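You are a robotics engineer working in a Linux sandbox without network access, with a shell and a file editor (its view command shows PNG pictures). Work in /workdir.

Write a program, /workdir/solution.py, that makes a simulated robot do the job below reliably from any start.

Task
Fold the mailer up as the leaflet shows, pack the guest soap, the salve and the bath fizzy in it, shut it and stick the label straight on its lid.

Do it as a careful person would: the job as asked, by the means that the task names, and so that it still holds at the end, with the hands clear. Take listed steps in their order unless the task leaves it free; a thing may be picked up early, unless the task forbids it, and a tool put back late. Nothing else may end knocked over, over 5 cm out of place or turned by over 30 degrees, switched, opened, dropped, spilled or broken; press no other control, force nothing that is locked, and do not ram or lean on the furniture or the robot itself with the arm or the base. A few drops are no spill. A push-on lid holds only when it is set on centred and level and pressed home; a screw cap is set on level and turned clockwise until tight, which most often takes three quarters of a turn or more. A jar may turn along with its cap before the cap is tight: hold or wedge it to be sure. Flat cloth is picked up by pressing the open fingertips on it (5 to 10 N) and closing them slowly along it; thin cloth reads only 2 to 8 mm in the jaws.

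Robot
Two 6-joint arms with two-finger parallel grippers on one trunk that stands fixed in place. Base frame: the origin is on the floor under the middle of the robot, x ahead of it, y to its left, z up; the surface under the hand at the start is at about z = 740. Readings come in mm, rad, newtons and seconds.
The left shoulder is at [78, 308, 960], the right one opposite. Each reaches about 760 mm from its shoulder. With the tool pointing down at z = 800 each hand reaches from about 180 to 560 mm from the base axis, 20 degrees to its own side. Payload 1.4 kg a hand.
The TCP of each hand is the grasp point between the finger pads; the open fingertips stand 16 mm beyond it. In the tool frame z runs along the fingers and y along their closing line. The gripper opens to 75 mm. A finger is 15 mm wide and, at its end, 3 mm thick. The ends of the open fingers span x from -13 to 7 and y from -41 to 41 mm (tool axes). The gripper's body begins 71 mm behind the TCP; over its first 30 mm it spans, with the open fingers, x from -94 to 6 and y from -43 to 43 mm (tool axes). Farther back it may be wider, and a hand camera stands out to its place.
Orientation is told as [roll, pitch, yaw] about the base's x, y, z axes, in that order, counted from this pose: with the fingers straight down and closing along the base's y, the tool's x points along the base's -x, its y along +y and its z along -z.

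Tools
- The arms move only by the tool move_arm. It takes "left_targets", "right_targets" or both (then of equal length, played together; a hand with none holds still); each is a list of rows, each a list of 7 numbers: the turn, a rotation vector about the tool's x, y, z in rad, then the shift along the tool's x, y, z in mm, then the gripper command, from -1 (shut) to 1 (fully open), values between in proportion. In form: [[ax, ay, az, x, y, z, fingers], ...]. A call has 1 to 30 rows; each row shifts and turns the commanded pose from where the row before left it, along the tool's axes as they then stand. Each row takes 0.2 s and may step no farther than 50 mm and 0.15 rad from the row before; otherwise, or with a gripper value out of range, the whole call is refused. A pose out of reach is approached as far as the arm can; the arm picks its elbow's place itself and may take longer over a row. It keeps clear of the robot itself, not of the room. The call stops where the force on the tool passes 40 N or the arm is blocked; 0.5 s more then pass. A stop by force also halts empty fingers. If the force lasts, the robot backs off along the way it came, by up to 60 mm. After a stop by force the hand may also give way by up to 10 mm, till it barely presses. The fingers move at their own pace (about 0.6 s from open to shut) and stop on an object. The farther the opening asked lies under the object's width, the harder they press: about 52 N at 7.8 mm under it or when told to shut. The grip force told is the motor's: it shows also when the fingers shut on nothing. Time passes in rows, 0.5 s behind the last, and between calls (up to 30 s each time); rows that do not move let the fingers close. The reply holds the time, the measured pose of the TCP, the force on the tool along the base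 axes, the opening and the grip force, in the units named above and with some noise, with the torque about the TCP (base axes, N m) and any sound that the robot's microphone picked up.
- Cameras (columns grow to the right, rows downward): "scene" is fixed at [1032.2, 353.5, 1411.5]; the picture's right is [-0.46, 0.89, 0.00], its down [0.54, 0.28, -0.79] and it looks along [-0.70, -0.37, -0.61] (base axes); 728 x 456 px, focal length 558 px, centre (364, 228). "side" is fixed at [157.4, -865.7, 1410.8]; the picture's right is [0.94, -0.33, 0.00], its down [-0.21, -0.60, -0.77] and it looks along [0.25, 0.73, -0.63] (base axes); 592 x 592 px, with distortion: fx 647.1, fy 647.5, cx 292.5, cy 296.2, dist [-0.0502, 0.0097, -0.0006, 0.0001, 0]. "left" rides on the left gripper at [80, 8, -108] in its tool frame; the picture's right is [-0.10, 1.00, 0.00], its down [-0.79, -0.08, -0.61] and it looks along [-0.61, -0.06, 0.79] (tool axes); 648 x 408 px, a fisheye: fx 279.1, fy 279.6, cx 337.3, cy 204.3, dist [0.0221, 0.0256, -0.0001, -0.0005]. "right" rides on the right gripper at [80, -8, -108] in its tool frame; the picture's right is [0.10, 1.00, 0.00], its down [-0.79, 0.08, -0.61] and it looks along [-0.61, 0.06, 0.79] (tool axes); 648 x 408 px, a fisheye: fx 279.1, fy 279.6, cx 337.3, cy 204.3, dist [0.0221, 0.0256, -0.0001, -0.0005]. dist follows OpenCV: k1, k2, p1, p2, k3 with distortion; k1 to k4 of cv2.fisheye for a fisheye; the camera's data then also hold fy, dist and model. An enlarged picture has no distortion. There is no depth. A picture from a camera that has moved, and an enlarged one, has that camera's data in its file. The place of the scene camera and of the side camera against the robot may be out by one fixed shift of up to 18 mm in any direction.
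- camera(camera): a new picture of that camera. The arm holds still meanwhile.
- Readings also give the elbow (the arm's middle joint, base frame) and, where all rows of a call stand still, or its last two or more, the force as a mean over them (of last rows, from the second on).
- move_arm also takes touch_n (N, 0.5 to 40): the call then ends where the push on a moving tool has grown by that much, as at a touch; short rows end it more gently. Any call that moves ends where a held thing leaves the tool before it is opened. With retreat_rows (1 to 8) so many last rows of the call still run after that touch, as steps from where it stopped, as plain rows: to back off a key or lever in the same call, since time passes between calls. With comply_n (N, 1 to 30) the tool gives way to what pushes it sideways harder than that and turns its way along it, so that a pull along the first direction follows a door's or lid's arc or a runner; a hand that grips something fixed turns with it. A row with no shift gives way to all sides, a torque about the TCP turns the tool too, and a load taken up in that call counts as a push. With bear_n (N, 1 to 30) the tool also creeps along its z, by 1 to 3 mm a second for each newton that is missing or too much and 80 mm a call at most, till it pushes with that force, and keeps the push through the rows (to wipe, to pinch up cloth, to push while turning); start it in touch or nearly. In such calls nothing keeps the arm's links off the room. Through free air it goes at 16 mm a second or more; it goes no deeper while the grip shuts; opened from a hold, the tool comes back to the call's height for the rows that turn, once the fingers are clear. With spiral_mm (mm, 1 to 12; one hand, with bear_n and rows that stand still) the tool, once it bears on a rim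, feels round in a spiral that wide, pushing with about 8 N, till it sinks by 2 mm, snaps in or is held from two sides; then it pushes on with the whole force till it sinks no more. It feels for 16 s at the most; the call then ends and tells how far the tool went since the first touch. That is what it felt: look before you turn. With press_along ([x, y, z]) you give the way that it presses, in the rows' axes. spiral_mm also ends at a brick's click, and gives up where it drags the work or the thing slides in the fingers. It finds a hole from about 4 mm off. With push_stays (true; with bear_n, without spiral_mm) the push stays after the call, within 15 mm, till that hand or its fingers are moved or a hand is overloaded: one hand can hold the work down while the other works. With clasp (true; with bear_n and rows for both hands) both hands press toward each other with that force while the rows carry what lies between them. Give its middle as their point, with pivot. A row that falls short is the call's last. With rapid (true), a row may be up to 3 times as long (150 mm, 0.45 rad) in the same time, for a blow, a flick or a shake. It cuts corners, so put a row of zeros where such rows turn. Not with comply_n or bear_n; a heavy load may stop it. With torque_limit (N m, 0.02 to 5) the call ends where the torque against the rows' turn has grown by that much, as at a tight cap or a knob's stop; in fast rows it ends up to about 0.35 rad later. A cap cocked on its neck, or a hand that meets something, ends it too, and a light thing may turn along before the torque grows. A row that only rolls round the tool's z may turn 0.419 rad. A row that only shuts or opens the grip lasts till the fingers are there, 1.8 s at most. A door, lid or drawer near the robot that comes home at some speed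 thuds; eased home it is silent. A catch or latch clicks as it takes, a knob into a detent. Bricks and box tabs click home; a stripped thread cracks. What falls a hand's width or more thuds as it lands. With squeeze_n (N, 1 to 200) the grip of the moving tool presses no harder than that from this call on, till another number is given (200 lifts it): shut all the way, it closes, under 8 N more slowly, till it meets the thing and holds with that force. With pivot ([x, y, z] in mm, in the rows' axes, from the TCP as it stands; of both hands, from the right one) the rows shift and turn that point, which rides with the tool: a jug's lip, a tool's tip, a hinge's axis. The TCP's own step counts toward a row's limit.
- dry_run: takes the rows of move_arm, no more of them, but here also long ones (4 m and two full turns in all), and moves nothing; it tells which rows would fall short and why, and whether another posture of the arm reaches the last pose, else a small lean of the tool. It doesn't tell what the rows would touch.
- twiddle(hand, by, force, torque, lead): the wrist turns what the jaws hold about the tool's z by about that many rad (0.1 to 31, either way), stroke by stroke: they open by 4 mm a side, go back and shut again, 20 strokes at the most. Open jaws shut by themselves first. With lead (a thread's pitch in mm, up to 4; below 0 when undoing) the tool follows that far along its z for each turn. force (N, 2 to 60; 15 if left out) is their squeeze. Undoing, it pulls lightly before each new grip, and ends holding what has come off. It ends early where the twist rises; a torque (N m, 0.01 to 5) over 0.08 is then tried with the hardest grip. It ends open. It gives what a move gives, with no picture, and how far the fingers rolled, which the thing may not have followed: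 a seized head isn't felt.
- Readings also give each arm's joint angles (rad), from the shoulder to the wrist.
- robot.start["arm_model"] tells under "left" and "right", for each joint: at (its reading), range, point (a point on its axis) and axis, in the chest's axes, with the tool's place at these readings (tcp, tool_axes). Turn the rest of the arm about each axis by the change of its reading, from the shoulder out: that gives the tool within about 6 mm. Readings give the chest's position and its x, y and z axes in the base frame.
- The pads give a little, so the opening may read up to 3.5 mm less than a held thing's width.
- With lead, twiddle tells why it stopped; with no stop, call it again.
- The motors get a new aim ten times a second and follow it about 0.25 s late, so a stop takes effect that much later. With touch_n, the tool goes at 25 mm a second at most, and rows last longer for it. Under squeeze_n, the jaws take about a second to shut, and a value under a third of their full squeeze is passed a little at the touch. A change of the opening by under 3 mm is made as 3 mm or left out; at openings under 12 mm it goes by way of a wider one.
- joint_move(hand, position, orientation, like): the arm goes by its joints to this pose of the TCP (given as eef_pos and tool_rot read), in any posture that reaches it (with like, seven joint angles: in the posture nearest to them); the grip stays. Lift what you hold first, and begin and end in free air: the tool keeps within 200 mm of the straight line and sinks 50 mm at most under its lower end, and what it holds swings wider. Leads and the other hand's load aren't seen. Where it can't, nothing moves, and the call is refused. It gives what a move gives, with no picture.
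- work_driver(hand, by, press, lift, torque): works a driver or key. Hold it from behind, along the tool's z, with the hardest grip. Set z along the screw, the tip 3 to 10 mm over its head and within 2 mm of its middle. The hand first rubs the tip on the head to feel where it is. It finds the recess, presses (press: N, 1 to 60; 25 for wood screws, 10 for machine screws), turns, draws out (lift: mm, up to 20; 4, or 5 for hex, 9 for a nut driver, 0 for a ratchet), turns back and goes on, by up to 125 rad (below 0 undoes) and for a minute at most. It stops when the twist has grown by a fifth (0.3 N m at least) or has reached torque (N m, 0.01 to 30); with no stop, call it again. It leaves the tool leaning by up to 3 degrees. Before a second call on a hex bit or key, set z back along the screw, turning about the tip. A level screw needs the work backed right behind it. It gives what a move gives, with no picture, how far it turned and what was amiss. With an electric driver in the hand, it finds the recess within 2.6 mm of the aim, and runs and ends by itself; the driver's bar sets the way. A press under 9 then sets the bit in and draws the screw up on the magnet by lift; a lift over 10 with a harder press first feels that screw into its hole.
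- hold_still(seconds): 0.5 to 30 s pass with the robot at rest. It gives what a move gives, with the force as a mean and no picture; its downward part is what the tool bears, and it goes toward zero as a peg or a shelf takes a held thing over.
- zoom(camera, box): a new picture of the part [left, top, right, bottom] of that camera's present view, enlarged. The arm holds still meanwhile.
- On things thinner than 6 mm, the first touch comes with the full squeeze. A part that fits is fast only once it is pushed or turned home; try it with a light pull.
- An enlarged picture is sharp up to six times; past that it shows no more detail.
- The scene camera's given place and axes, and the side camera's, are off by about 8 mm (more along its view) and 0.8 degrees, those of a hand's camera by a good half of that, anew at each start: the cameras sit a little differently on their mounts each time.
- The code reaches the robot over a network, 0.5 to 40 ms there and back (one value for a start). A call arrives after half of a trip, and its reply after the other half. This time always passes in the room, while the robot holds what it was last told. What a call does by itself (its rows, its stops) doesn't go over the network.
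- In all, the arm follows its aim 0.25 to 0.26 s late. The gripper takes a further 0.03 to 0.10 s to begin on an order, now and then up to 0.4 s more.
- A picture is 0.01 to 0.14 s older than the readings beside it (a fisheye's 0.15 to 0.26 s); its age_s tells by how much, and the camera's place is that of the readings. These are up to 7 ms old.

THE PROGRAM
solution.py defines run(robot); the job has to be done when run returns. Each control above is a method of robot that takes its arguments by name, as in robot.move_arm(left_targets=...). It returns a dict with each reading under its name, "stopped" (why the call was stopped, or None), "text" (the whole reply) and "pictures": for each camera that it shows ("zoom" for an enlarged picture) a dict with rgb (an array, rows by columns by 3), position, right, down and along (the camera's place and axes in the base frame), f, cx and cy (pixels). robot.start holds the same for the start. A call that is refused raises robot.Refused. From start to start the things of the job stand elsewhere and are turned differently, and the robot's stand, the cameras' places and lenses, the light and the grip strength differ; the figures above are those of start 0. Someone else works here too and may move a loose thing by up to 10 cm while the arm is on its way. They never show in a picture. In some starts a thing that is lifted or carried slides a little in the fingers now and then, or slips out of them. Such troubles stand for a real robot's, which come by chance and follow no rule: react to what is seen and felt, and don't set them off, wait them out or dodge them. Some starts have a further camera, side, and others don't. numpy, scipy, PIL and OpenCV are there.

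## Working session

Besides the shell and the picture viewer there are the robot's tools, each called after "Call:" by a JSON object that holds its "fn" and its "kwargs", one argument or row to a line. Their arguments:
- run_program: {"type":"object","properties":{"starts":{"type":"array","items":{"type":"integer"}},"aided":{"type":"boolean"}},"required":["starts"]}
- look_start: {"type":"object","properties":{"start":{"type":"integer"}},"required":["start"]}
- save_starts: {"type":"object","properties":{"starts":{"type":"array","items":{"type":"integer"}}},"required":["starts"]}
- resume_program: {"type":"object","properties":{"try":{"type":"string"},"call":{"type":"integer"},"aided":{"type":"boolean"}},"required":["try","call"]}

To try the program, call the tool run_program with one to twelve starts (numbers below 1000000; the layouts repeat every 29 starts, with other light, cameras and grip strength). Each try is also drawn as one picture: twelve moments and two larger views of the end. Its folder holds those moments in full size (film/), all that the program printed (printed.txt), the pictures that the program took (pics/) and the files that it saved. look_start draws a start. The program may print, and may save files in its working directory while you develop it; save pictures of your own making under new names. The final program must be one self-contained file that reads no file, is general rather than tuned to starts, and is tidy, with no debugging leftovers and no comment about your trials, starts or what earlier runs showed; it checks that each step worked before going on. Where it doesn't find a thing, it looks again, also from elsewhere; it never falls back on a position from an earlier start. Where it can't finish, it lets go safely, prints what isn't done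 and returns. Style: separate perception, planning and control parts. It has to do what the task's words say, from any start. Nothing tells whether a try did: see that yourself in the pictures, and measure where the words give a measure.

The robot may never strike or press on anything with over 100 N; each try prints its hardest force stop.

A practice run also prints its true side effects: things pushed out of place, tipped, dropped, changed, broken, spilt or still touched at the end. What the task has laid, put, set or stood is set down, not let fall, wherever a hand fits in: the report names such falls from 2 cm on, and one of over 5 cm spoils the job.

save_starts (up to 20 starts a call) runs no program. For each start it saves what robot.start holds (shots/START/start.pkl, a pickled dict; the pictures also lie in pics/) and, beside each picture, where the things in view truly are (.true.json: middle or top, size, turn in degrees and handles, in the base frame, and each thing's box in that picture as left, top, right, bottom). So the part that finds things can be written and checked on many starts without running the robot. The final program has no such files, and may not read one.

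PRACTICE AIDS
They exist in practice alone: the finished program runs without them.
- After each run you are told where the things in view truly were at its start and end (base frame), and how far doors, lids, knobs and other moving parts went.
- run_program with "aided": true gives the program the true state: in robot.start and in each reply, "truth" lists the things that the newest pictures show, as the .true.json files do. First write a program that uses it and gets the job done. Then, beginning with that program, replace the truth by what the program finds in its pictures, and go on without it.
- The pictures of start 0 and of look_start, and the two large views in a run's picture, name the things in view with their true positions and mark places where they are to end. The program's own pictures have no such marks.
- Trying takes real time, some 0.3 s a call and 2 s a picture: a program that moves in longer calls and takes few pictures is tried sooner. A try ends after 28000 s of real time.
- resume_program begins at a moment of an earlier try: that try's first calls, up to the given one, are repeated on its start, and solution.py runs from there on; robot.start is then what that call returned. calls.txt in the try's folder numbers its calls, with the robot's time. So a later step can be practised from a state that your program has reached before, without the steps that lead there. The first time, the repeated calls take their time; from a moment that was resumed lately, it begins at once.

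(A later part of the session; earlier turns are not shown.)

```bash
cd /workdir && cat > tmp/o3.py <<'E'
from o2 import *
out=[]
for d in sys.argv[1:]:
    O=observations('/workdir/runs/'+d); seen=set()
    for n in O:
        V=decode(O[n]); B,A=true_state(V); v=V['scene']
        f=MailerFit(V,B,v.angles|A,None,()); f.spread[:3]=(.5,.5,.3)
        for i,c in enumerate(V):
            if c in HANDS: f.camera_spread[i]=(8,8,8,.02,.02,.02)
        f.sharpen(); f.sharpen(); S=f.x[f.spread.size:].reshape(-1,6)*f.camera_spread
        for i,c in enumerate(V):
            if c in HANDS and f.support[i]>80:
                tip=v.tips[c][0]; q=np.degrees(joint_angles(c,tip)); key=(c,*np.round(q/8))
                if key in seen: continue
                seen.add(key); e=-S[i,:3]+np.cross(S[i,3:],tip[:3,3]-V[c].pose[:3,3])
                out.append(f'{d[4:]} {c[0]} {n} q {fmt(q,0)} err {fmt(e)} rot {fmt(np.degrees(S[i,3:]))} n{f.support[i]} F')
print('\n'.join(sorted(out)))
E
./py tmp/o3.py 079_start7 079_start3 079_start0
```

```text
start0 l 104 q 46,40,82,52,95,72 err 0.8,-1.4,2.4 rot 0.4,0.3,-0.1 n150 F
start0 l 114 q 41,67,53,40,77,-45 err 2.5,0.4,5.8 rot -0.2,-0.3,0.3 n139 F
start0 l 124 q 40,63,45,50,78,-45 err -1.4,-1.1,-0.2 rot -0.0,0.2,-0.1 n158 F
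start0 l 133 q 60,58,68,47,86,-28 err -0.6,-0.6,2.9 rot -0.1,0.0,-0.3 n122 F
start0 l 149 q 67,28,103,27,106,-34 err 0.5,-1.3,-4.4 rot 0.5,-0.2,-0.2 n103 F
start0 l 166 q 68,25,117,10,105,-40 err 0.3,2.9,0.9 rot 0.5,0.9,-0.2 n96 F
start0 l 173 q 57,16,135,-10,81,-47 err -1.1,1.2,1.1 rot 0.2,0.4,-0.4 n91 F
start0 l 86 q 14,46,56,68,90,-0 err -2.8,-0.6,0.9 rot -0.5,-0.4,0.4 n115 F
start0 l 95 q 43,53,61,72,84,74 err 2.8,-1.1,2.7 rot 0.6,-0.1,-0.7 n131 F
start0 r 104 q 16,28,104,55,88,49 err 1.0,0.2,0.9 rot -0.3,0.2,-0.4 n150 F
start0 r 114 q 5,55,60,64,79,3 err 2.2,-0.1,-2.6 rot 0.3,0.2,-0.2 n115 F
start0 r 124 q 5,55,58,67,80,3 err 3.2,1.9,-3.5 rot 0.3,0.2,0.0 n134 F
start0 r 133 q -1,61,61,59,66,-3 err 2.3,1.5,-2.3 rot 0.3,0.3,-0.1 n125 F
start0 r 166 q -15,40,77,81,43,-98 err -0.9,-0.2,-0.7 rot 0.2,-0.3,0.2 n100 F
start0 r 95 q 17,15,121,36,92,45 err -0.5,2.2,1.7 rot -0.0,0.1,-1.1 n169 F
start3 l 107 q 37,42,80,52,94,61 err -0.9,0.9,0.3 rot -0.0,-0.3,0.9 n160 F
start3 l 117 q 42,66,62,31,96,-88 err 2.9,4.8,6.8 rot -0.1,-1.2,1.1 n81 F
start3 l 127 q 42,59,58,39,96,-88 err -3.5,2.4,0.2 rot -0.1,-0.5,0.6 n142 F
start3 l 154 q 57,52,82,41,95,-57 err -0.3,-2.1,2.3 rot -0.0,-0.6,0.7 n98 F
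start3 l 168 q 62,12,126,19,103,-39 err 2.3,-1.8,-5.8 rot 0.7,-0.4,-0.4 n117 F
start3 l 185 q 60,11,138,2,101,-47 err 1.4,-1.0,2.3 rot 0.1,1.6,0.6 n96 F
start3 l 192 q 46,3,151,-12,75,-54 err 0.4,-2.4,2.7 rot -0.1,1.3,0.6 n84 F
start3 l 232 q 30,2,139,19,67,-11 err -3.7,-2.8,0.8 rot -0.0,0.2,0.7 n137 F
start3 l 241 q 8,37,95,36,53,16 err -0.1,-0.7,-1.4 rot -0.1,0.4,-0.3 n100 F
start3 l 250 q 47,21,121,17,110,42 err 0.2,-0.8,0.0 rot -0.0,0.0,-0.1 n164 F
start3 l 260 q 43,32,119,8,109,40 err -1.5,-4.3,-0.8 rot -0.1,-0.3,1.1 n127 F
start3 l 89 q -0,49,52,60,90,0 err 1.0,1.8,-1.5 rot -0.4,-0.0,0.1 n97 F
start3 l 98 q 38,39,85,50,94,62 err 0.3,0.7,0.8 rot 0.2,-0.0,0.4 n166 F
start3 r 117 q 7,60,51,66,80,16 err 0.1,0.8,1.0 rot -0.0,-0.9,0.8 n87 F
start3 r 127 q 7,60,48,69,79,16 err -0.2,2.7,0.2 rot 0.1,-0.6,0.8 n110 F
start3 r 154 q 1,61,61,53,66,11 err 0.8,2.5,1.2 rot 0.0,-0.7,0.7 n108 F
start3 r 204 q 11,-4,143,28,61,-30 err -0.7,-0.7,3.1 rot -0.5,0.4,0.3 n135 F
start3 r 213 q -4,55,68,67,53,-2 err 2.8,2.6,-1.0 rot -0.4,0.7,0.6 n120 F
start3 r 221 q -3,5,131,11,51,-4 err 3.5,2.8,-0.3 rot -0.7,0.3,0.7 n106 F
start3 r 260 q -6,29,111,44,62,-7 err 1.1,1.1,-1.1 rot 0.0,0.0,0.4 n137 F
start3 r 273 q -1,1,138,19,70,4 err 1.0,-1.3,-6.1 rot 1.1,0.7,0.3 n157 F
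start3 r 98 q 21,37,90,60,87,56 err 0.7,0.5,0.7 rot -0.4,0.0,-0.2 n135 F
start7 l 104 q 37,40,82,51,94,60 err -0.3,1.1,1.3 rot 0.3,0.0,0.4 n162 F
start7 l 114 q 42,65,64,29,96,-86 err 3.1,5.6,5.2 rot 0.1,-0.7,0.8 n84 F
start7 l 124 q 42,58,59,39,97,-86 err -1.7,1.9,-1.0 rot 0.1,0.2,0.3 n133 F
start7 l 151 q 56,54,78,43,95,-41 err -0.5,-0.6,1.4 rot 0.2,-0.6,0.4 n101 F
start7 l 182 q 57,12,136,2,101,-48 err 2.7,0.3,-0.4 rot -0.0,0.6,-0.0 n93 F
start7 l 189 q 42,6,148,-10,73,-58 err 1.0,-1.2,0.8 rot -0.1,0.3,-0.1 n93 F
start7 l 229 q 28,6,134,20,66,-13 err 0.4,-1.4,1.9 rot 0.0,0.7,0.0 n126 F
start7 l 238 q 7,40,89,39,54,16 err -0.9,-0.8,-0.3 rot -0.1,0.2,0.1 n101 F
start7 l 247 q 44,24,116,19,109,40 err 1.4,0.0,0.2 rot -0.1,0.3,-0.1 n176 F
start7 l 257 q 41,35,115,9,108,37 err 1.5,-2.6,-0.6 rot 0.3,-0.1,0.5 n127 F
start7 l 270 q 41,34,115,9,108,38 err 1.6,-0.8,0.3 rot 1.2,-0.3,1.1 n84 F
start7 l 285 q 7,30,108,37,63,10 err 1.7,1.6,-5.2 rot -1.2,1.1,0.3 n113 F
start7 l 298 q 17,5,133,15,78,21 err 2.4,1.5,-7.4 rot -2.0,1.1,0.0 n107 F
start7 l 331 q -2,0,105,75,91,-2 err -1.8,2.4,-1.1 rot -0.1,-0.4,-0.1 n102 F
start7 l 351 q 53,36,90,33,116,48 err 1.5,2.1,-1.2 rot 0.3,-0.3,0.2 n136 F
start7 l 368 q 43,29,99,32,82,-47 err 0.1,1.1,-0.8 rot 0.5,-0.1,0.4 n83 F
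start7 l 430 q 31,35,73,61,71,-58 err -2.1,6.8,1.5 rot -0.2,-0.7,0.6 n81 F
start7 l 95 q 17,56,41,53,90,0 err -3.9,0.8,1.6 rot -0.0,0.1,0.3 n94 F
start7 r 104 q 21,37,91,60,86,57 err 2.6,-0.6,0.3 rot 0.1,-0.5,0.2 n138 F
start7 r 124 q 7,64,41,73,79,14 err -11.2,6.3,-1.9 rot 0.5,0.6,0.9 n125 F
start7 r 132 q 8,64,45,69,79,14 err -10.4,5.1,-1.0 rot 0.5,0.4,0.9 n82 F
start7 r 151 q 2,63,57,56,66,10 err -7.3,4.9,-0.2 rot 0.2,-0.1,0.6 n128 F
start7 r 201 q 10,-0,140,29,61,-31 err 3.5,-2.6,2.7 rot 0.9,1.1,0.7 n153 F
start7 r 210 q -4,61,56,74,53,-3 err -4.1,5.9,-1.6 rot 0.2,0.5,0.9 n124 F
start7 r 218 q -4,10,125,13,50,-5 err 3.7,3.8,-2.5 rot 0.5,0.4,0.3 n119 F
start7 r 257 q -6,32,105,46,62,-7 err 2.7,2.3,-0.4 rot 0.4,0.7,-0.0 n153 F
start7 r 270 q -1,5,133,20,71,4 err 4.5,0.8,-5.8 rot 1.3,0.3,0.8 n145 F
start7 r 285 q 28,23,127,9,98,26 err 2.6,2.5,2.8 rot -2.1,0.5,-0.3 n111 F
start7 r 331 q 32,25,104,44,95,-30 err 0.2,0.7,-1.9 rot 0.3,-0.1,1.1 n127 F
start7 r 351 q -1,0,104,75,91,-2 err 0.2,-0.6,-1.5 rot 0.3,-0.3,0.1 n164 F
start7 r 397 q 33,7,127,28,102,29 err 0.9,1.9,-0.6 rot 0.2,0.2,0.1 n188 F
start7 r 430 q 10,-6,125,21,57,18 err -1.6,1.1,-1.8 rot 0.2,-0.5,0.7 n95 F
start7 r 446 q 34,40,65,63,72,-55 err -1.0,0.1,0.1 rot -0.1,-0.2,-0.1 n102 F
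```

```bash
cd /workdir && cat > tmp/a2.py <<'E'
from vw import *
for d in ['079_start7','079_start3','079_start0']:
  for f in sorted(glob.glob(f'/workdir/runs/{d}/ck_*.pkl')):
    j=ck(f); r=j.rig
    if d=='079_start7':
      h='right'; print(f[-20:],np.degrees(joint_angles(h,r.read(h))),np.degrees(np.delete(r.readings[h+'_joint angles'],2)))
  print(d,j.error,place_of(j.gauge))
  for h in HANDS: print(np.array2string(r.models[h].errors.reshape(5,6),precision=2))
E
./py tmp/a2.py; ls tmp/*.py | tr '\n' ' '
```

```text
/ck_bend_flap_up.pkl [ -1.2  -0.4 105.   70.3  91.1   2.2] [ -1.2  -0.4 105.   70.2  91.1   2.2]
79_start7/ck_end.pkl [ -0.8  -1.2 104.6  70.6  92.6   2.7] [ -0.7  -1.2 104.6  70.6  92.6   2.6]
tart7/ck_explore.pkl [ -2.    0.7 104.8  74.7  89.8  -2. ] [ -2.1   0.7 104.7  74.7  89.8  -2. ]
t7/ck_fold_flaps.pkl [ -0.8  -0.6 104.1  70.8  92.1   1.7] [ -0.8  -0.6 104.1  70.8  92.1   1.8]
k_fold_left_ears.pkl [  4.8  35.4 125.   10.2  46.3  99.8] [  4.7  35.5 124.8  10.4  46.3  99.6]
k_fold_left_side.pkl [ 29.3  21.7 127.3   5.2  99.2  30.1] [ 29.4  21.7 127.2   5.3  99.2  30.1]
_fold_right_ears.pkl [ -8.6  39.9  88.6  60.6  22.9 -86.8] [ -8.7  39.9  88.5  60.8  22.9 -87. ]
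_fold_right_side.pkl [ -0.7  27.4 121.6  27.2  44.1  91.9] [ -0.7  27.5 121.5  27.2  44.1  91.8]
rt7/ck_fold_tuck.pkl [ 35.   39.1  65.4  58.2  73.6 -50. ] [ 35.   39.   65.6  58.1  73.7 -50.1]
9_start7/ck_pack.pkl [ -0.9  -0.6 104.1  70.8  92.1   1.7] [ -0.8  -0.6 104.1  70.8  92.1   1.8]
7/ck_place_blank.pkl [-17.9  44.3  61.2  39.3  91.3   3.5] [-17.9  44.4  61.2  39.3  91.2   3.5]
7/ck_raise_walls.pkl [ 8.  60.7 45.6 65.7 80.1 18.4] [ 7.9 60.7 45.7 65.6 80.1 18.3]
rt7/ck_set_walls.pkl [ -3.4  36.9 112.2 -14.5  30.2  -1.5] [ -3.4  37.  112.1 -14.5  30.2  -1.5]
art7/ck_shut_lid.pkl [ 39.6  34.   77.9  48.3  84.9 -45.8] [ 39.6  34.   78.   48.2  84.9 -45.8]
7/ck_stick_label.pkl [ -0.5  -1.  104.4  70.2  92.1   2. ] [ -0.6  -1.  104.4  70.3  92.1   2.1]
079_start7 0.7785353577763638 [-16.8  -5.6   0.5]
[[-0.04 -0.03  1.01  1.39 -1.17  2.42]
 [ 0.    0.03  0.    0.41 -0.04  0.  ]
 [-0.   -0.    0.    0.09  0.11 -0.  ]
 [-5.41 -2.44 -1.34 -0.15 -0.55 -0.02]
 [-1.01 -0.39  7.03 -0.18  0.28 -0.21]]
[[-0.1  -0.31 -0.07  5.34 -1.24 -3.47]
 [-0.    0.04 -0.02  0.22 -0.1  -0.  ]
 [ 0.   -0.   -0.    0.25  0.13  0.  ]
 [ 5.41 -2.44 -7.4  -0.1  -0.29 -0.06]
 [-0.09 -1.75  6.46 -0.32 -0.43  0.11]]
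079_start3 0.35549767608363075 [-1.  -4.7  0.4]
[[-0.04 -0.35  0.29  1.25 -0.5   1.65]
 [ 0.    0.05 -0.02  0.42  0.13  0.  ]
 [ 0.   -0.    0.    0.11  0.17  0.  ]
 [ 5.8   0.8  -4.72 -0.04 -0.51 -0.03]
 [-3.13  6.13  5.31  0.5   0.49 -0.48]]
[[ 0.02 -0.24 -0.42 -1.36 -0.07 -3.27]
 [ 0.    0.06  0.03  0.48  0.09 -0.  ]
 [ 0.   -0.   -0.    0.08  0.17 -0.  ]
 [-5.8   0.8  -3.14  0.01 -0.48  0.01]
 [ 2.05  3.4   4.75 -0.27 -0.41  0.16]]
079_start0 0.3947803609739283 [5.3 3.9 0. ]
[[-0.04 -0.42 -0.12  1.69  1.46 -2.64]
 [ 0.    0.06  0.08  0.4  -0.06 -0.  ]
 [ 0.   -0.   -0.    0.03 -0.01 -0.  ]
 [ 9.93  1.17 -4.79  0.12 -0.53 -0.03]
 [-0.82 -3.73  0.94  0.47  0.33  0.17]]
[[ 0.06 -0.91  0.98 -4.97 -0.99  2.15]
 [-0.    0.06 -0.04  0.11  0.02 -0.  ]
 [-0.   -0.    0.    0.23  0.26 -0.  ]
 [-9.93  1.17  0.43 -0.58 -0.38  0.04]
 [-1.35  1.75 -5.11 -0.12  0.04  0.06]]
tmp/a.py tmp/a1.py tmp/a2.py tmp/c1.py tmp/c10.py tmp/c11.py tmp/c12.py tmp/c13.py tmp/c2.py tmp/c3.py tmp/c4.py tmp/c5.py tmp/c6.py tmp/c7.py tmp/c8.py tmp/c9.py tmp/col.py tmp/d1.py tmp/d10.py tmp/d11.py tmp/d2.py tmp/d3.py tmp/d4.py tmp/d5.py tmp/d6.py tmp/d6b.py tmp/d7.py tmp/d8.py tmp/d9.py tmp/dev_old.py tmp/e.py tmp/ed.py tmp/h1.py tmp/h2.py tmp/h3.py tmp/h4.py tmp/h5.py tmp/l1.py tmp/l2.py tmp/l3.py tmp/lab1.py tmp/lab2.py tmp/lay.py tmp/lay2.py tmp/lay3.py tmp/o1.py tmp/o2.py tmp/o3.py tmp/pk1.py tmp/pk2.py tmp/pl1.py tmp/pl2.py tmp/pl3.py tmp/pl4.py tmp/pl5.py 
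```

```bash
cd /workdir; ls -t tmp/c*.py | head -4; cat tmp/c11.py tmp/c12.py | cut -c1-220
```

```text
tmp/c13.py
tmp/c12.py
tmp/c11.py
tmp/c10.py
from c4 import *
for s,H in ((7,'right'),(17,'left')):
    j,sg,rays,_,V=D[s]; M=j.rig.models
    for h,r,seen in sg:
        if h!=H: continue
        v=min([v for v in V if v.cam==h],key=lambda v:separation(v.pose,j.box@seen)[0]); B=teal_borders(v); f0=v.focal.copy(); c0=v.centre.copy()
        def mis(x):
            v.focal=f0*(1+x[6]/100); v.centre=c0+x[7:]; cam=seen@pose(x[:3],rotation(x[3:6]/200)); d=v.local_rays(B)@cam[:3,:3].T; rg=(3-cam[2,3])/np.minimum(d[:,2],-.05)
            return OUTLINE.distance(cam[:3,3]+d*rg[:,None])*np.median(rg)/rg
        e0=mis(np.zeros(9)); x=least_squares(mis,np.zeros(9),loss='cauchy',f_scale=.4).x; e=mis(x); v.focal=f0; v.centre=c0
        again=locate_camera(v,j.box)
        print(s,len(B),(abs(e0)<1.2).mean().round(2),np.median(abs(e0)).round(2),np.median(abs(e)).round(2),x,(again-seen)[:3,3])
from c4 import *
for s in (7,17,0):
    j,sg,rays,_,V=D[s]; M=j.rig.models
    for H in HANDS:
        print(s,H,[((L[s]['box']@seen@inverse(M[h].camera_on(np.eye(4)))@pose((0,0,-16)))-r@pose((0,0,-16)))[:3,3].round().astype(int).tolist() for h,r,seen in sg if h==H])
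    print([ (t['centre'],t['yaw']) for t in V[-1].truth+V[0].truth if t['name']=='mailer'],place_of(L[s]['box']))
```

```bash
cd /workdir && cat tmp/c4.py tmp/c5.py tmp/c13.py | cut -c1-260; grep -l "links\|LINK" tmp/c*.py
```

```text
from c3 import *
S5=pose((5,0,0)); D={}
for s in (0,2,7,9,17,18):
    j=ck(f'runs/074_start{s}/ck_survey.pkl'); M=j.rig.models; V=[v for v in views(s) if v.cam in HANDS][2:]
    for m in M.values(): m.mount=inverse(S5)@m.mount
    sg=[(h,r@S5,seen) for h,r,seen in j.sightings]
    for v in V: v.read=M[v.cam].read_pose(v.tips[v.cam][0]@S5)
    rays={h:fingertip_ray([v for v in V if v.tag=='survey '+h],M[h].mount) for h in HANDS}
    D[s]=(j,sg,rays,[v for v in V if 'survey' not in v.tag],V)
SP=ArmModel.SPREAD.copy()
def test(tag,spread={},tips=True,show=False):
    ArmModel.SPREAD=SP.copy()
    for k,x in spread.items(): ArmModel.SPREAD[list(k) if isinstance(k,tuple) else k]=x
    R=[];E=[];T=[];P=[]
    for s,(j,sg,rays,V,_) in D.items():
        M=j.rig.models; box,rms=calibrate(M,sg,rays if tips else {},j.box); R.append(rms); G=box@inverse(L[s]['box']); P+=[M[h].errors for h in HANDS]
        T+=[147*(unit(apply(inverse(M[h].camera_on(np.eye(4))),TIP_CORNER))-rays[h])[:2] for h in HANDS]
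        TG={n:on_table(*p[:2],y)@pose((0,0,5)) for n,(p,y) in L[s]['goods'].items()}|{'label':L[s]['label']@pose((0,0,75))}; e=[]
        for v in V:
            v.pose=M[v.cam].camera_on(M[v.cam].true_pose(v.read)); n=v.tag[6:] if 'hover' in v.tag else 'label' if v.cam=='right' else 'bath fizzy'
            e.append(err(fit_thing([v],n,G@TG[n]),TG[n],G,1))
        E+=e
        if show: print('  ',s,e,place_of(box)-place_of(L[s]['box']))
    print(tag,np.round(R,2).tolist(),'thing rms',np.sqrt(np.mean(np.square(E),0)).round(2).tolist(),'tip',np.mean(T,0),np.std(T,0))
    if show: print(np.mean(P,0).round(2).reshape(5,6).tolist(),'\n',np.std(P,0).round(2).reshape(5,6).tolist())
if __name__=='__main__':
    test('no tips',tips=False); test('tips'); test('no tilt',{(21,22,23):.02}); test('play',{(13,14):.2},show=True); test('camera',{26:7,22:.8})
    ims=[]
    for s,i in((7,17),(17,6)):
        j,sg,_,_,V=D[s]; h,r,seen=sg[i]; v=min([v for v in V if v.cam==h],key=lambda v:separation(v.pose,j.box@seen)[0]); v.pose=seen; im=v.rgb.copy()
        for p in PANELS.values(): cv2.polylines(im,[np.round(v.pixels(rim(p.outline,3))*16).astype(np.int32)],True,(255,0,0),1,shift=4)
        ims.append(im)
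    montage(ims,2,800)
from c3 import *
ims=[]
for s in (0,2,7,9,17,18):
    V=views(s)
    for tag,sides in(('hover salve',(-1,1)),('over left',(0,)),('over right',(0,))):
        v=[v for v in V if v.tag==tag][0]; tip,gap=v.tips[v.cam]
        for sd in sides:
            P=v.pixels(apply(tip,[(6,sd*gap/2,0),(-6,sd*gap/2,0),(8,sd*gap/2,-29)])); c=P[0].round().astype(int)
            im=cv2.resize(v.rgb[c[1]-12:c[1]+28,c[0]-20:c[0]+20],None,fx=6,fy=6,interpolation=cv2.INTER_CUBIC)*1.3
            for p in P: cv2.circle(im,tuple(((p-c+(20,12)+.5)*6).astype(int).tolist()),3,(255,0,0),-1)
            ims.append(im)
montage(ims,8,240)
from c4 import *
for s,H in ((7,'right'),(17,'left'),(0,'right')):
    j,sg,rays,_,V=D[s]; M=j.rig.models; calibrate(M,sg,rays,j.box); print(s)
    for h,r,seen in sg:
        if h==H:
            t=L[s]['box']@seen@inverse(M[h].camera_on(np.eye(4))); q=joint_angles(h,r); d=np.degrees(joint_angles(h,t)-q)
            print(np.degrees(q).round().astype(int),d,round(d[1:4].sum(),1),np.degrees(rotation_vector(r[:3,:3].T@t[:3,:3])),(t-r)[:3,3])
```

```bash
cd /workdir && cat > tmp/k1.py <<'E'
from vw import *
S5=pose((5,0,0)); D={}
for s in (0,2,7,9,17,18):
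    j=ck(f'runs/074_start{s}/ck_survey.pkl'); M=j.rig.models
    D[s]=({h:inverse(S5)@M[h].mount for h in HANDS},[(h,r@S5,seen) for h,r,seen in j.sightings],L[s]['box'])
pickle.dump(D,open('tmp/sight.pkl','wb'))
E
./py tmp/k1.py
cat > tmp/k2.py <<'E'
from vw import *
D=pickle.load(open('tmp/sight.pkl','rb'))
LINKS=np.array(((0,0,0),(20,0,0),(0,0,UPPER_ARM),(-60,0,245),(0,0,WRIST_LINK),(0,0,0)),float)
def chain(q,ln):
    p,A=SHOULDER,np.eye(3)
    for l,ax,a in zip(LINKS+ln,(2,1,1,1,0,2),q-[0,0,0,0,np.pi/2,0]): p=p+A@l; A=A@rotation(np.eye(3)[ax]*a)
    return pose(p+A@TIP_FROM_WRIST,A)
BASE=dict(off=[.5,1,1,4,3,3],sag=[0,.1,.15,.5,.5,0],play=[0,0,0,.25,.25,0],base=[15,15,10,.4,.4,.4],cam=[3,3,3,.5,.5,.5],ln=[0]*18,gain=[0]*6,tool=[0]*6)
def fit(s,h,P,show=False):
    mount,sg,box=D[s]; sg=[x for x in sg if x[0]==h]; Q=[joint_angles(h,x[1]) for x in sg]; T=[gravity_torques(q) for q in Q]
    sp=np.concatenate(list(P.values())).astype(float); idx=np.flatnonzero(sp); cuts=np.cumsum([len(v) for v in P.values()])[:-1]
    def un(x): e=np.zeros(len(sp)); e[idx]=x*sp[idx]; return dict(zip(P,np.split(e,cuts)))
    def mis(x):
        e=un(x); R=[]
        for (_,_,seen),q,t in zip(sg,Q,T):
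            tip=chain(q+np.radians(e['off']+e['sag']*t+e['play']*np.tanh(t/.1)+e['gain']*(q-[.3,.5,1.7,.8,1.57,0])),e['ln'].reshape(6,3))@pose(e['tool'][:3],rotation(np.radians(e['tool'][3:]))); tilt=rotation(np.radians(e['base'][3:]))
            cam=as_right(h,pose(SHOULDER-tilt@SHOULDER+e['base'][:3],tilt)@tip)@mount[h]@pose(e['cam'][:3],rotation(np.radians(e['cam'][3:])))
            g=inverse(box@seen)@cam; R+=[apply(g,(0,0,150))-(0,0,150),150*rotation_vector(g[:3,:3])]
        return np.r_[np.ravel(R)/.4,x]
    r=least_squares(mis,np.zeros(len(idx)),max_nfev=6); n=6*len(sg)
    if show:
        print(s,h,{k:v.round(2).tolist() for k,v in un(r.x).items() if v.any()})
        if show>1:
            for q,e,x in zip(Q,r.fun[:n].reshape(-1,6)*.4,sg): A=(box@x[2])[:3,:3]; print(np.degrees(q).round(),A@e[:3],A@e[3:])
    return r.cost+.5*np.linalg.slogdet(r.jac.T@r.jac)[1],np.sqrt(np.mean(r.fun[:n]**2))*.4
def test(tag,**k):
    R=np.array([fit(s,h,BASE|k) for s in D for h in HANDS]); print(f'{tag:12s} {R[:,0].sum():.0f}',R[:,1].round(2).tolist())
if __name__=='__main__':
    test('now'); test('nobase',base=[.7,.7,.3,0,0,.3],off=[2,4,4,6,3,3]); test('wide',off=[2,4,4,6,3,3])
    test('links',ln=[0,0,0,2,0,0,0,0,3,0,2,3,0,0,2,2,2,0]); test('gain',gain=[1]*6); test('tool',tool=[5,5,5,3,3,3]); test('tool nobase',tool=[5,5,5,3,3,3],base=[.7,.7,.3,0,0,.3]); test('play',play=[0,.2,.2,.3,.3,.3])
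    fit(7,'right',BASE,2); fit(17,'left',BASE,2)
E
./py tmp/k2.py
```

```text
now          1031 [0.4, 0.25, 0.29, 0.33, 0.34, 0.69, 0.31, 0.33, 0.84, 0.35, 0.3, 0.3]
nobase       1716 [0.48, 0.75, 0.38, 0.69, 0.73, 0.93, 0.45, 0.36, 1.07, 0.57, 0.43, 0.38]
wide         1067 [0.4, 0.24, 0.29, 0.33, 0.34, 0.68, 0.3, 0.33, 0.83, 0.35, 0.3, 0.29]
links        1017 [0.28, 0.23, 0.23, 0.32, 0.3, 0.55, 0.3, 0.3, 0.77, 0.32, 0.27, 0.28]
gain         1082 [0.28, 0.22, 0.23, 0.32, 0.31, 0.68, 0.29, 0.32, 0.8, 0.33, 0.23, 0.29]
tool         1072 [0.4, 0.25, 0.29, 0.33, 0.34, 0.69, 0.31, 0.33, 0.83, 0.35, 0.3, 0.3]
tool nobase  1747 [0.48, 0.73, 0.38, 0.68, 0.72, 0.91, 0.44, 0.36, 1.06, 0.57, 0.43, 0.38]
play         1033 [0.4, 0.25, 0.29, 0.33, 0.34, 0.69, 0.3, 0.33, 0.84, 0.35, 0.3, 0.29]
7 right {'off': [-0.26, 0.72, -1.3, 4.47, -0.94, -2.88], 'sag': [0.0, -0.0, 0.14, 0.49, -0.44, 0.0], 'play': [0.0, 0.0, 0.0, 0.15, 0.08, 0.0], 'base': [17.74, 0.35, 1.86, -0.22, 0.32, -0.16], 'cam': [-1.26, -4.23, 7.81, -0.26, -0.11, -0.09]}
[27. 44. 61. 75. 90. 27.] [ 0.4 -1.5 -0.3] [-0.1  0.5 -0.2]
[ 9. 39. 90. 43. 51. 13.] [-0.5 -0.  -0.5] [0.4 0.4 0.1]
[ 13.  19. 116.  26.  58. -41.] [0.3 0.  0.4] [-0.5  0.5  0.2]
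[ 34.  43.  70.  70.  76. -76.] [-0.7  0.  -0.7] [0.  0.1 0.1]
[ 39.  47.  70.  73. 102. -10.] [-1.7 -0.4  0.5] [ 0.1 -0.5  0.8]
[ 35.  35.  86.  38. 104.  23.] [-0.5  0.1  0.5] [-0.2 -0.1 -0.6]
[ 12.  29. 100.  38.  78.  63.] [-0.4  2.3  0.4] [ 0.1 -0.1  0.4]
[ 9. 47. 74. 76. 68. 36.] [ 0.5 -0.8 -0.4] [-0.3 -0.6 -0.2]
[24. 52. 63. 62. 59.  6.] [2.6 0.2 0.2] [ 0.1 -0.2 -0.4]
17 left {'off': [-0.25, 2.12, -0.45, 3.44, -0.01, -0.06], 'sag': [0.0, -0.01, 0.05, 0.31, -0.24, 0.0], 'play': [0.0, 0.0, 0.0, 0.03, 0.04, 0.0], 'base': [16.16, -2.03, 7.16, 0.05, -0.13, -0.16], 'cam': [1.26, -4.62, 10.09, 0.38, 0.07, -0.03]}
[56. 40. 68. 72. 90. 56.] [-0.7  1.7 -0.4] [ 0.5  0.1 -0.1]
[46. 41. 88. 20. 64. 54.] [-1.3 -0.3 -0.7] [ 0.1 -0.   0.5]
[ 55.  29. 102.  14.  79.  -1.] [ 0.5 -0.5  1.1] [ 0.6 -0.   0.2]
[ 63.  51.  55.  69.  77. -46.] [ 0.6 -0.6 -0.2] [ 0.   0.4 -0.4]
[ 64.  56.  48.  64. 112.  51.] [-0.5  0.7  0. ] [ 0.6 -0.1 -0.1]
[ 50.  38.  85.  39.  88. 100.] [-0.3 -0.7  0.2] [-0.1  0.3  0.2]
[47. 64. 43. 73. 62. 77.] [ 3.8  0.8 -0.3] [-0.1 -0.2  0.6]
[53. 59. 50. 52. 64. 38.] [-2.  -1.1  0.2] [-0.8 -0.3 -0.2]
```

```bash
cd /workdir && cat > tmp/e.py <<'E'
from rep import *
rep('tmp/k2.py','''            tip=chain(q+np''','''            if LAM[0]:
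                tp,Pn,Dn=arm_chain(q); J=np.r_[np.cross(Dn,apply(tp,(0,0,-16))-Pn).T/1000,LAM[1]*Dn.T]
                dq=J.T@np.linalg.solve(J@J.T+LAM[0]**2*np.eye(6),np.r_[e['c'][:3]/1000,0,0,0]); q=q+dq*min(1,LAM[2]/(np.abs(dq).max()+1e-9))
            tip=chain(q+np''',"tool=[0]*6)","tool=[0]*6,c=[0]*3); LAM=[0,1,9]")
E
./py tmp/e.py; cat > tmp/k3.py <<'E'
from k2 import *
for lam in (1e-4,.01,.02,.03,.05):
    LAM[:]=lam,1,9; test(f'lam {lam}',c=[15,15,10],base=[.7,.7,.3,.4,.4,.4])
for cap in (.1,.15):
    LAM[:]=1e-4,1,cap; test(f'cap {cap}',c=[15,15,10],base=[.7,.7,.3,.4,.4,.4])
LAM[0]=0
for s in D:
    for h in HANDS: fit(s,h,BASE,1)
E
./py tmp/k3.py | cut -c1-250
```

```text
lam 0.0001   997 [0.39, 0.25, 0.29, 0.34, 0.34, 0.65, 0.3, 0.33, 0.73, 0.35, 0.3, 0.3]
lam 0.01     994 [0.39, 0.25, 0.29, 0.34, 0.34, 0.65, 0.3, 0.33, 0.73, 0.35, 0.3, 0.3]
lam 0.02     987 [0.38, 0.25, 0.29, 0.34, 0.34, 0.65, 0.3, 0.33, 0.71, 0.35, 0.3, 0.3]
lam 0.03     982 [0.37, 0.25, 0.28, 0.35, 0.35, 0.64, 0.3, 0.33, 0.69, 0.35, 0.31, 0.3]
lam 0.05     994 [0.37, 0.26, 0.28, 0.38, 0.4, 0.65, 0.3, 0.33, 0.68, 0.36, 0.32, 0.3]
cap 0.1      946 [0.37, 0.25, 0.29, 0.41, 0.36, 0.46, 0.3, 0.33, 0.48, 0.35, 0.3, 0.3]
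cap 0.15     900 [0.39, 0.25, 0.29, 0.34, 0.34, 0.42, 0.3, 0.33, 0.41, 0.35, 0.3, 0.3]
0 left {'off': [-0.16, 0.26, -0.38, 1.53, 1.49, -2.66], 'sag': [0.0, 0.04, 0.08, 0.5, 0.1, 0.0], 'play': [0.0, 0.0, 0.0, 0.03, 0.06, 0.0], 'base': [2.83, 5.11, -1.57, 0.21, -0.53, -0.1], 'cam': [-0.61, -4.62, 1.53, 0.44, 0.19, 0.28]}
0 right {'off': [0.03, -0.68, 0.54, -4.8, -0.88, 2.03], 'sag': [0.0, 0.06, -0.02, 0.17, 0.15, 0.0], 'play': [0.0, 0.0, 0.0, 0.17, 0.2, 0.0], 'base': [-16.41, -2.81, 0.28, -0.49, -0.35, 0.02], 'cam': [-1.04, 1.81, -5.1, -0.11, -0.03, 0.13]}
2 left {'off': [0.19, -0.34, -0.36, -0.08, 0.1, 1.47], 'sag': [0.0, 0.04, 0.15, 0.45, 0.08, 0.0], 'play': [0.0, 0.0, 0.0, 0.13, 0.04, 0.0], 'base': [5.29, -2.04, -1.87, -0.06, -0.41, 0.12], 'cam': [-3.07, -0.48, 5.08, 0.25, -0.14, 0.08]}
2 right {'off': [-0.05, 0.26, 0.67, 2.19, 0.4, 4.74], 'sag': [0.0, -0.0, 0.05, 0.54, 0.18, 0.0], 'play': [0.0, 0.0, 0.0, 0.06, 0.05, 0.0], 'base': [14.9, -1.14, 0.8, -0.4, -0.2, -0.03], 'cam': [-0.05, 0.33, -2.6, 0.06, -0.16, 0.05]}
7 left {'off': [0.21, 0.32, 0.87, 1.33, -1.4, 2.67], 'sag': [0.0, 0.02, 0.01, 0.49, -0.15, 0.0], 'play': [0.0, 0.0, 0.0, 0.14, 0.21, 0.0], 'base': [13.8, -7.63, 0.33, -0.18, -0.68, 0.13], 'cam': [-0.56, -1.55, 8.21, -0.21, 0.15, 0.07]}
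7 right {'off': [-0.26, 0.72, -1.3, 4.47, -0.94, -2.88], 'sag': [0.0, -0.0, 0.14, 0.49, -0.44, 0.0], 'play': [0.0, 0.0, 0.0, 0.15, 0.08, 0.0], 'base': [17.74, 0.35, 1.86, -0.22, 0.32, -0.16], 'cam': [-1.26, -4.23, 7.81, -0.26, -0.11, -0.09]}
9 left {'off': [-0.42, -0.19, 0.25, -1.2, -0.89, 4.7], 'sag': [0.0, 0.05, 0.03, 0.33, 0.0, 0.0], 'play': [0.0, 0.0, 0.0, 0.12, 0.21, 0.0], 'base': [-5.25, -1.25, -0.81, -0.15, -0.53, -0.27], 'cam': [1.3, 1.1, 0.08, 0.01, 0.39, 0.04]}
9 right {'off': [0.38, -0.51, 0.6, -1.64, 0.39, -0.58], 'sag': [0.0, 0.04, 0.02, 0.32, 0.13, 0.0], 'play': [0.0, 0.0, 0.0, 0.16, 0.11, 0.0], 'base': [-1.22, -0.39, -0.97, -0.08, -0.38, 0.25], 'cam': [3.8, -3.21, -6.26, -0.22, 0.17, -0.16]}
17 left {'off': [-0.25, 2.12, -0.45, 3.44, -0.01, -0.06], 'sag': [0.0, -0.01, 0.05, 0.31, -0.24, 0.0], 'play': [0.0, 0.0, 0.0, 0.03, 0.04, 0.0], 'base': [16.16, -2.03, 7.16, 0.05, -0.13, -0.16], 'cam': [1.26, -4.62, 10.09, 0.38, 0.07, -0.03]}
17 right {'off': [-0.52, 0.72, 1.03, -0.79, -2.43, -2.86], 'sag': [0.0, 0.01, -0.05, 0.07, -0.11, 0.0], 'play': [0.0, 0.0, 0.0, 0.23, 0.17, 0.0], 'base': [1.46, 1.96, -1.2, -0.21, -1.15, -0.33], 'cam': [-4.18, 0.69, 0.44, -0.11, -0.09, 0.14]}
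18 left {'off': [0.01, -0.07, 0.21, -0.38, 2.47, 1.62], 'sag': [0.0, 0.04, -0.04, 0.54, 0.0, 0.0], 'play': [0.0, 0.0, 0.0, 0.15, 0.09, 0.0], 'base': [-3.37, 6.28, 0.31, -0.05, -0.21, 0.01], 'cam': [-0.1, 5.09, 9.93, 0.39, -0.17, -0.15]}
18 right {'off': [0.38, 0.06, -0.04, -1.37, 0.8, 0.56], 'sag': [0.0, 0.04, -0.01, 0.41, 0.09, 0.0], 'play': [0.0, 0.0, 0.0, 0.22, 0.16, 0.0], 'base': [-3.08, -2.96, -1.25, 0.03, -0.57, 0.24], 'cam': [-0.82, -1.33, -0.61, 0.52, -0.58, -0.36]}
```

```bash
cd /workdir && cat > tmp/e.py <<'E'
from rep import *
rep('tmp/k2.py',"np.r_[e['c'][:3]/1000,0,0,0]); q=q+dq*min(1,LAM[2]/(np.abs(dq).max()+1e-9))","np.r_[(e['c']+tp[:3,:3]@e['ct'])/1000,0,0,0]); q=q+CAP[0](dq,np.radians(e['off']))","c=[0]*3); LAM=[0,1,9]","c=[0]*3,ct=[0]*3); LAM=[0,1,9]; CAP=[0]")
E
./py tmp/e.py; cat > tmp/k3.py <<'E'
from k2 import *
for s in D:
    mount,sg,box=D[s]
    for H in HANDS: print(s,H,[((box@seen@inverse(mount[h])@pose((0,0,-16)))-r@pose((0,0,-16)))[:3,3].round().astype(int).tolist() for h,r,seen in sg if h==H])
LAM[:]=1e-4,1,9; K=dict(c=[15,15,10],base=[.7,.7,.3,.4,.4,.4])
for cap in (.12,.15,.18):
    CAP[0]=lambda d,o:d*min(1,cap/(abs(d).max()+1e-9)); test(f'max {cap}',**K)
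    test(f'max tool {cap}',**K,ct=[4,4,6])
    CAP[0]=lambda d,o:np.clip(d,-cap,cap); test(f'clip {cap}',**K)
    CAP[0]=lambda d,o:(d+o)*min(1,cap/(abs(d+o).max()+1e-9))-o; test(f'total {cap}',**K)
E
./py tmp/k3.py | cut -c1-250
```

```text
0 left [[1, 6, -7], [-1, 2, -14], [4, 6, -13], [7, 8, -9], [4, 10, -10], [-1, 3, -12], [-3, 2, -9], [1, 6, -13]]
0 right [[-2, 5, 3], [-3, -8, 2], [-1, -9, 6], [0, 2, 5], [-5, 8, -1], [-6, 6, 10], [-2, -4, 8], [0, -4, -3], [-1, -3, 1]]
2 left [[5, -3, -6], [3, -5, -4], [-1, -3, -5], [-3, 2, -6], [5, -2, -7], [6, 0, -7], [6, -3, -7], [2, -4, -5]]
2 right [[1, -4, 0], [1, -2, 3], [-5, -4, -2], [0, -12, 0], [3, -10, 2], [-3, -7, -6], [1, -1, -1], [1, -6, 2]]
7 left [[6, 6, -9], [5, 1, -6], [0, 2, -8], [-3, 7, -9], [4, 8, -10], [7, 8, -12], [5, 9, -11], [6, 4, -7], [4, 4, -7]]
7 right [[3, -10, -7], [5, 0, -7], [5, 1, -11], [4, -6, -8], [10, -12, -5], [8, -15, -14], [1, -8, -13], [2, -2, -2], [2, -6, -8]]
9 left [[0, -1, -2], [-1, 3, 1], [-3, 2, 1], [-3, 2, -3], [-2, -1, -5], [-2, 1, -3], [0, 4, 0], [1, 1, -2], [1, 2, -2]]
9 right [[-6, 5, 1], [-8, 2, 2], [-7, -3, -1], [0, -5, 0], [-7, 2, 0], [-10, 5, 0], [-3, 8, 4], [-1, 6, 2], [-8, 0, 2]]
17 left [[12, 17, -13], [11, 10, -22], [12, 12, -22], [9, 16, -16], [18, 21, -18], [10, 18, -23], [2, 13, -17], [12, 14, -21]]
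17 right [[1, -3, -2], [4, -1, -3], [7, 4, 1], [5, 7, -3], [5, -2, -5], [1, -2, -2], [-3, -1, -1], [1, -3, -2], [4, -2, -3]]
18 left [[11, -4, -7], [9, -7, -9], [4, -10, -2], [-4, -9, -5], [12, -4, -2], [9, 5, -9], [7, 0, -15], [8, -8, -10]]
18 right [[-1, -1, -2], [-2, -2, -5], [3, -4, -2], [3, 0, -2], [2, -1, -2], [-2, -1, -1], [-2, -1, -2], [-1, -3, -5], [-2, -2, -4]]
max 0.12     915 [0.38, 0.25, 0.29, 0.33, 0.34, 0.43, 0.3, 0.33, 0.43, 0.35, 0.3, 0.3]
max tool 0.12 920 [0.39, 0.25, 0.29, 0.32, 0.34, 0.42, 0.3, 0.32, 0.42, 0.35, 0.31, 0.3]
clip 0.12    1023 [0.4, 0.25, 0.29, 0.35, 0.34, 0.64, 0.3, 0.33, 0.79, 0.35, 0.3, 0.3]
total 0.12   1008 [0.4, 0.25, 0.29, 0.34, 0.34, 0.68, 0.3, 0.33, 0.59, 0.35, 0.3, 0.3]
max 0.15     900 [0.39, 0.25, 0.29, 0.34, 0.34, 0.42, 0.3, 0.33, 0.41, 0.35, 0.3, 0.3]
max tool 0.15 913 [0.39, 0.25, 0.29, 0.33, 0.34, 0.42, 0.3, 0.32, 0.42, 0.35, 0.31, 0.3]
clip 0.15    998 [0.39, 0.25, 0.29, 0.34, 0.34, 0.57, 0.3, 0.33, 0.77, 0.35, 0.3, 0.3]
total 0.15   962 [0.39, 0.25, 0.29, 0.34, 0.34, 0.58, 0.3, 0.33, 0.55, 0.35, 0.3, 0.3]
max 0.18     941 [0.39, 0.25, 0.29, 0.34, 0.34, 0.65, 0.3, 0.33, 0.41, 0.35, 0.3, 0.3]
max tool 0.18 926 [0.39, 0.25, 0.29, 0.33, 0.34, 0.46, 0.3, 0.32, 0.51, 0.35, 0.31, 0.3]
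clip 0.18    1004 [0.39, 0.25, 0.29, 0.34, 0.34, 0.65, 0.3, 0.33, 0.75, 0.35, 0.3, 0.3]
total 0.18   946 [0.39, 0.25, 0.29, 0.34, 0.34, 0.56, 0.3, 0.33, 0.48, 0.35, 0.3, 0.3]
```

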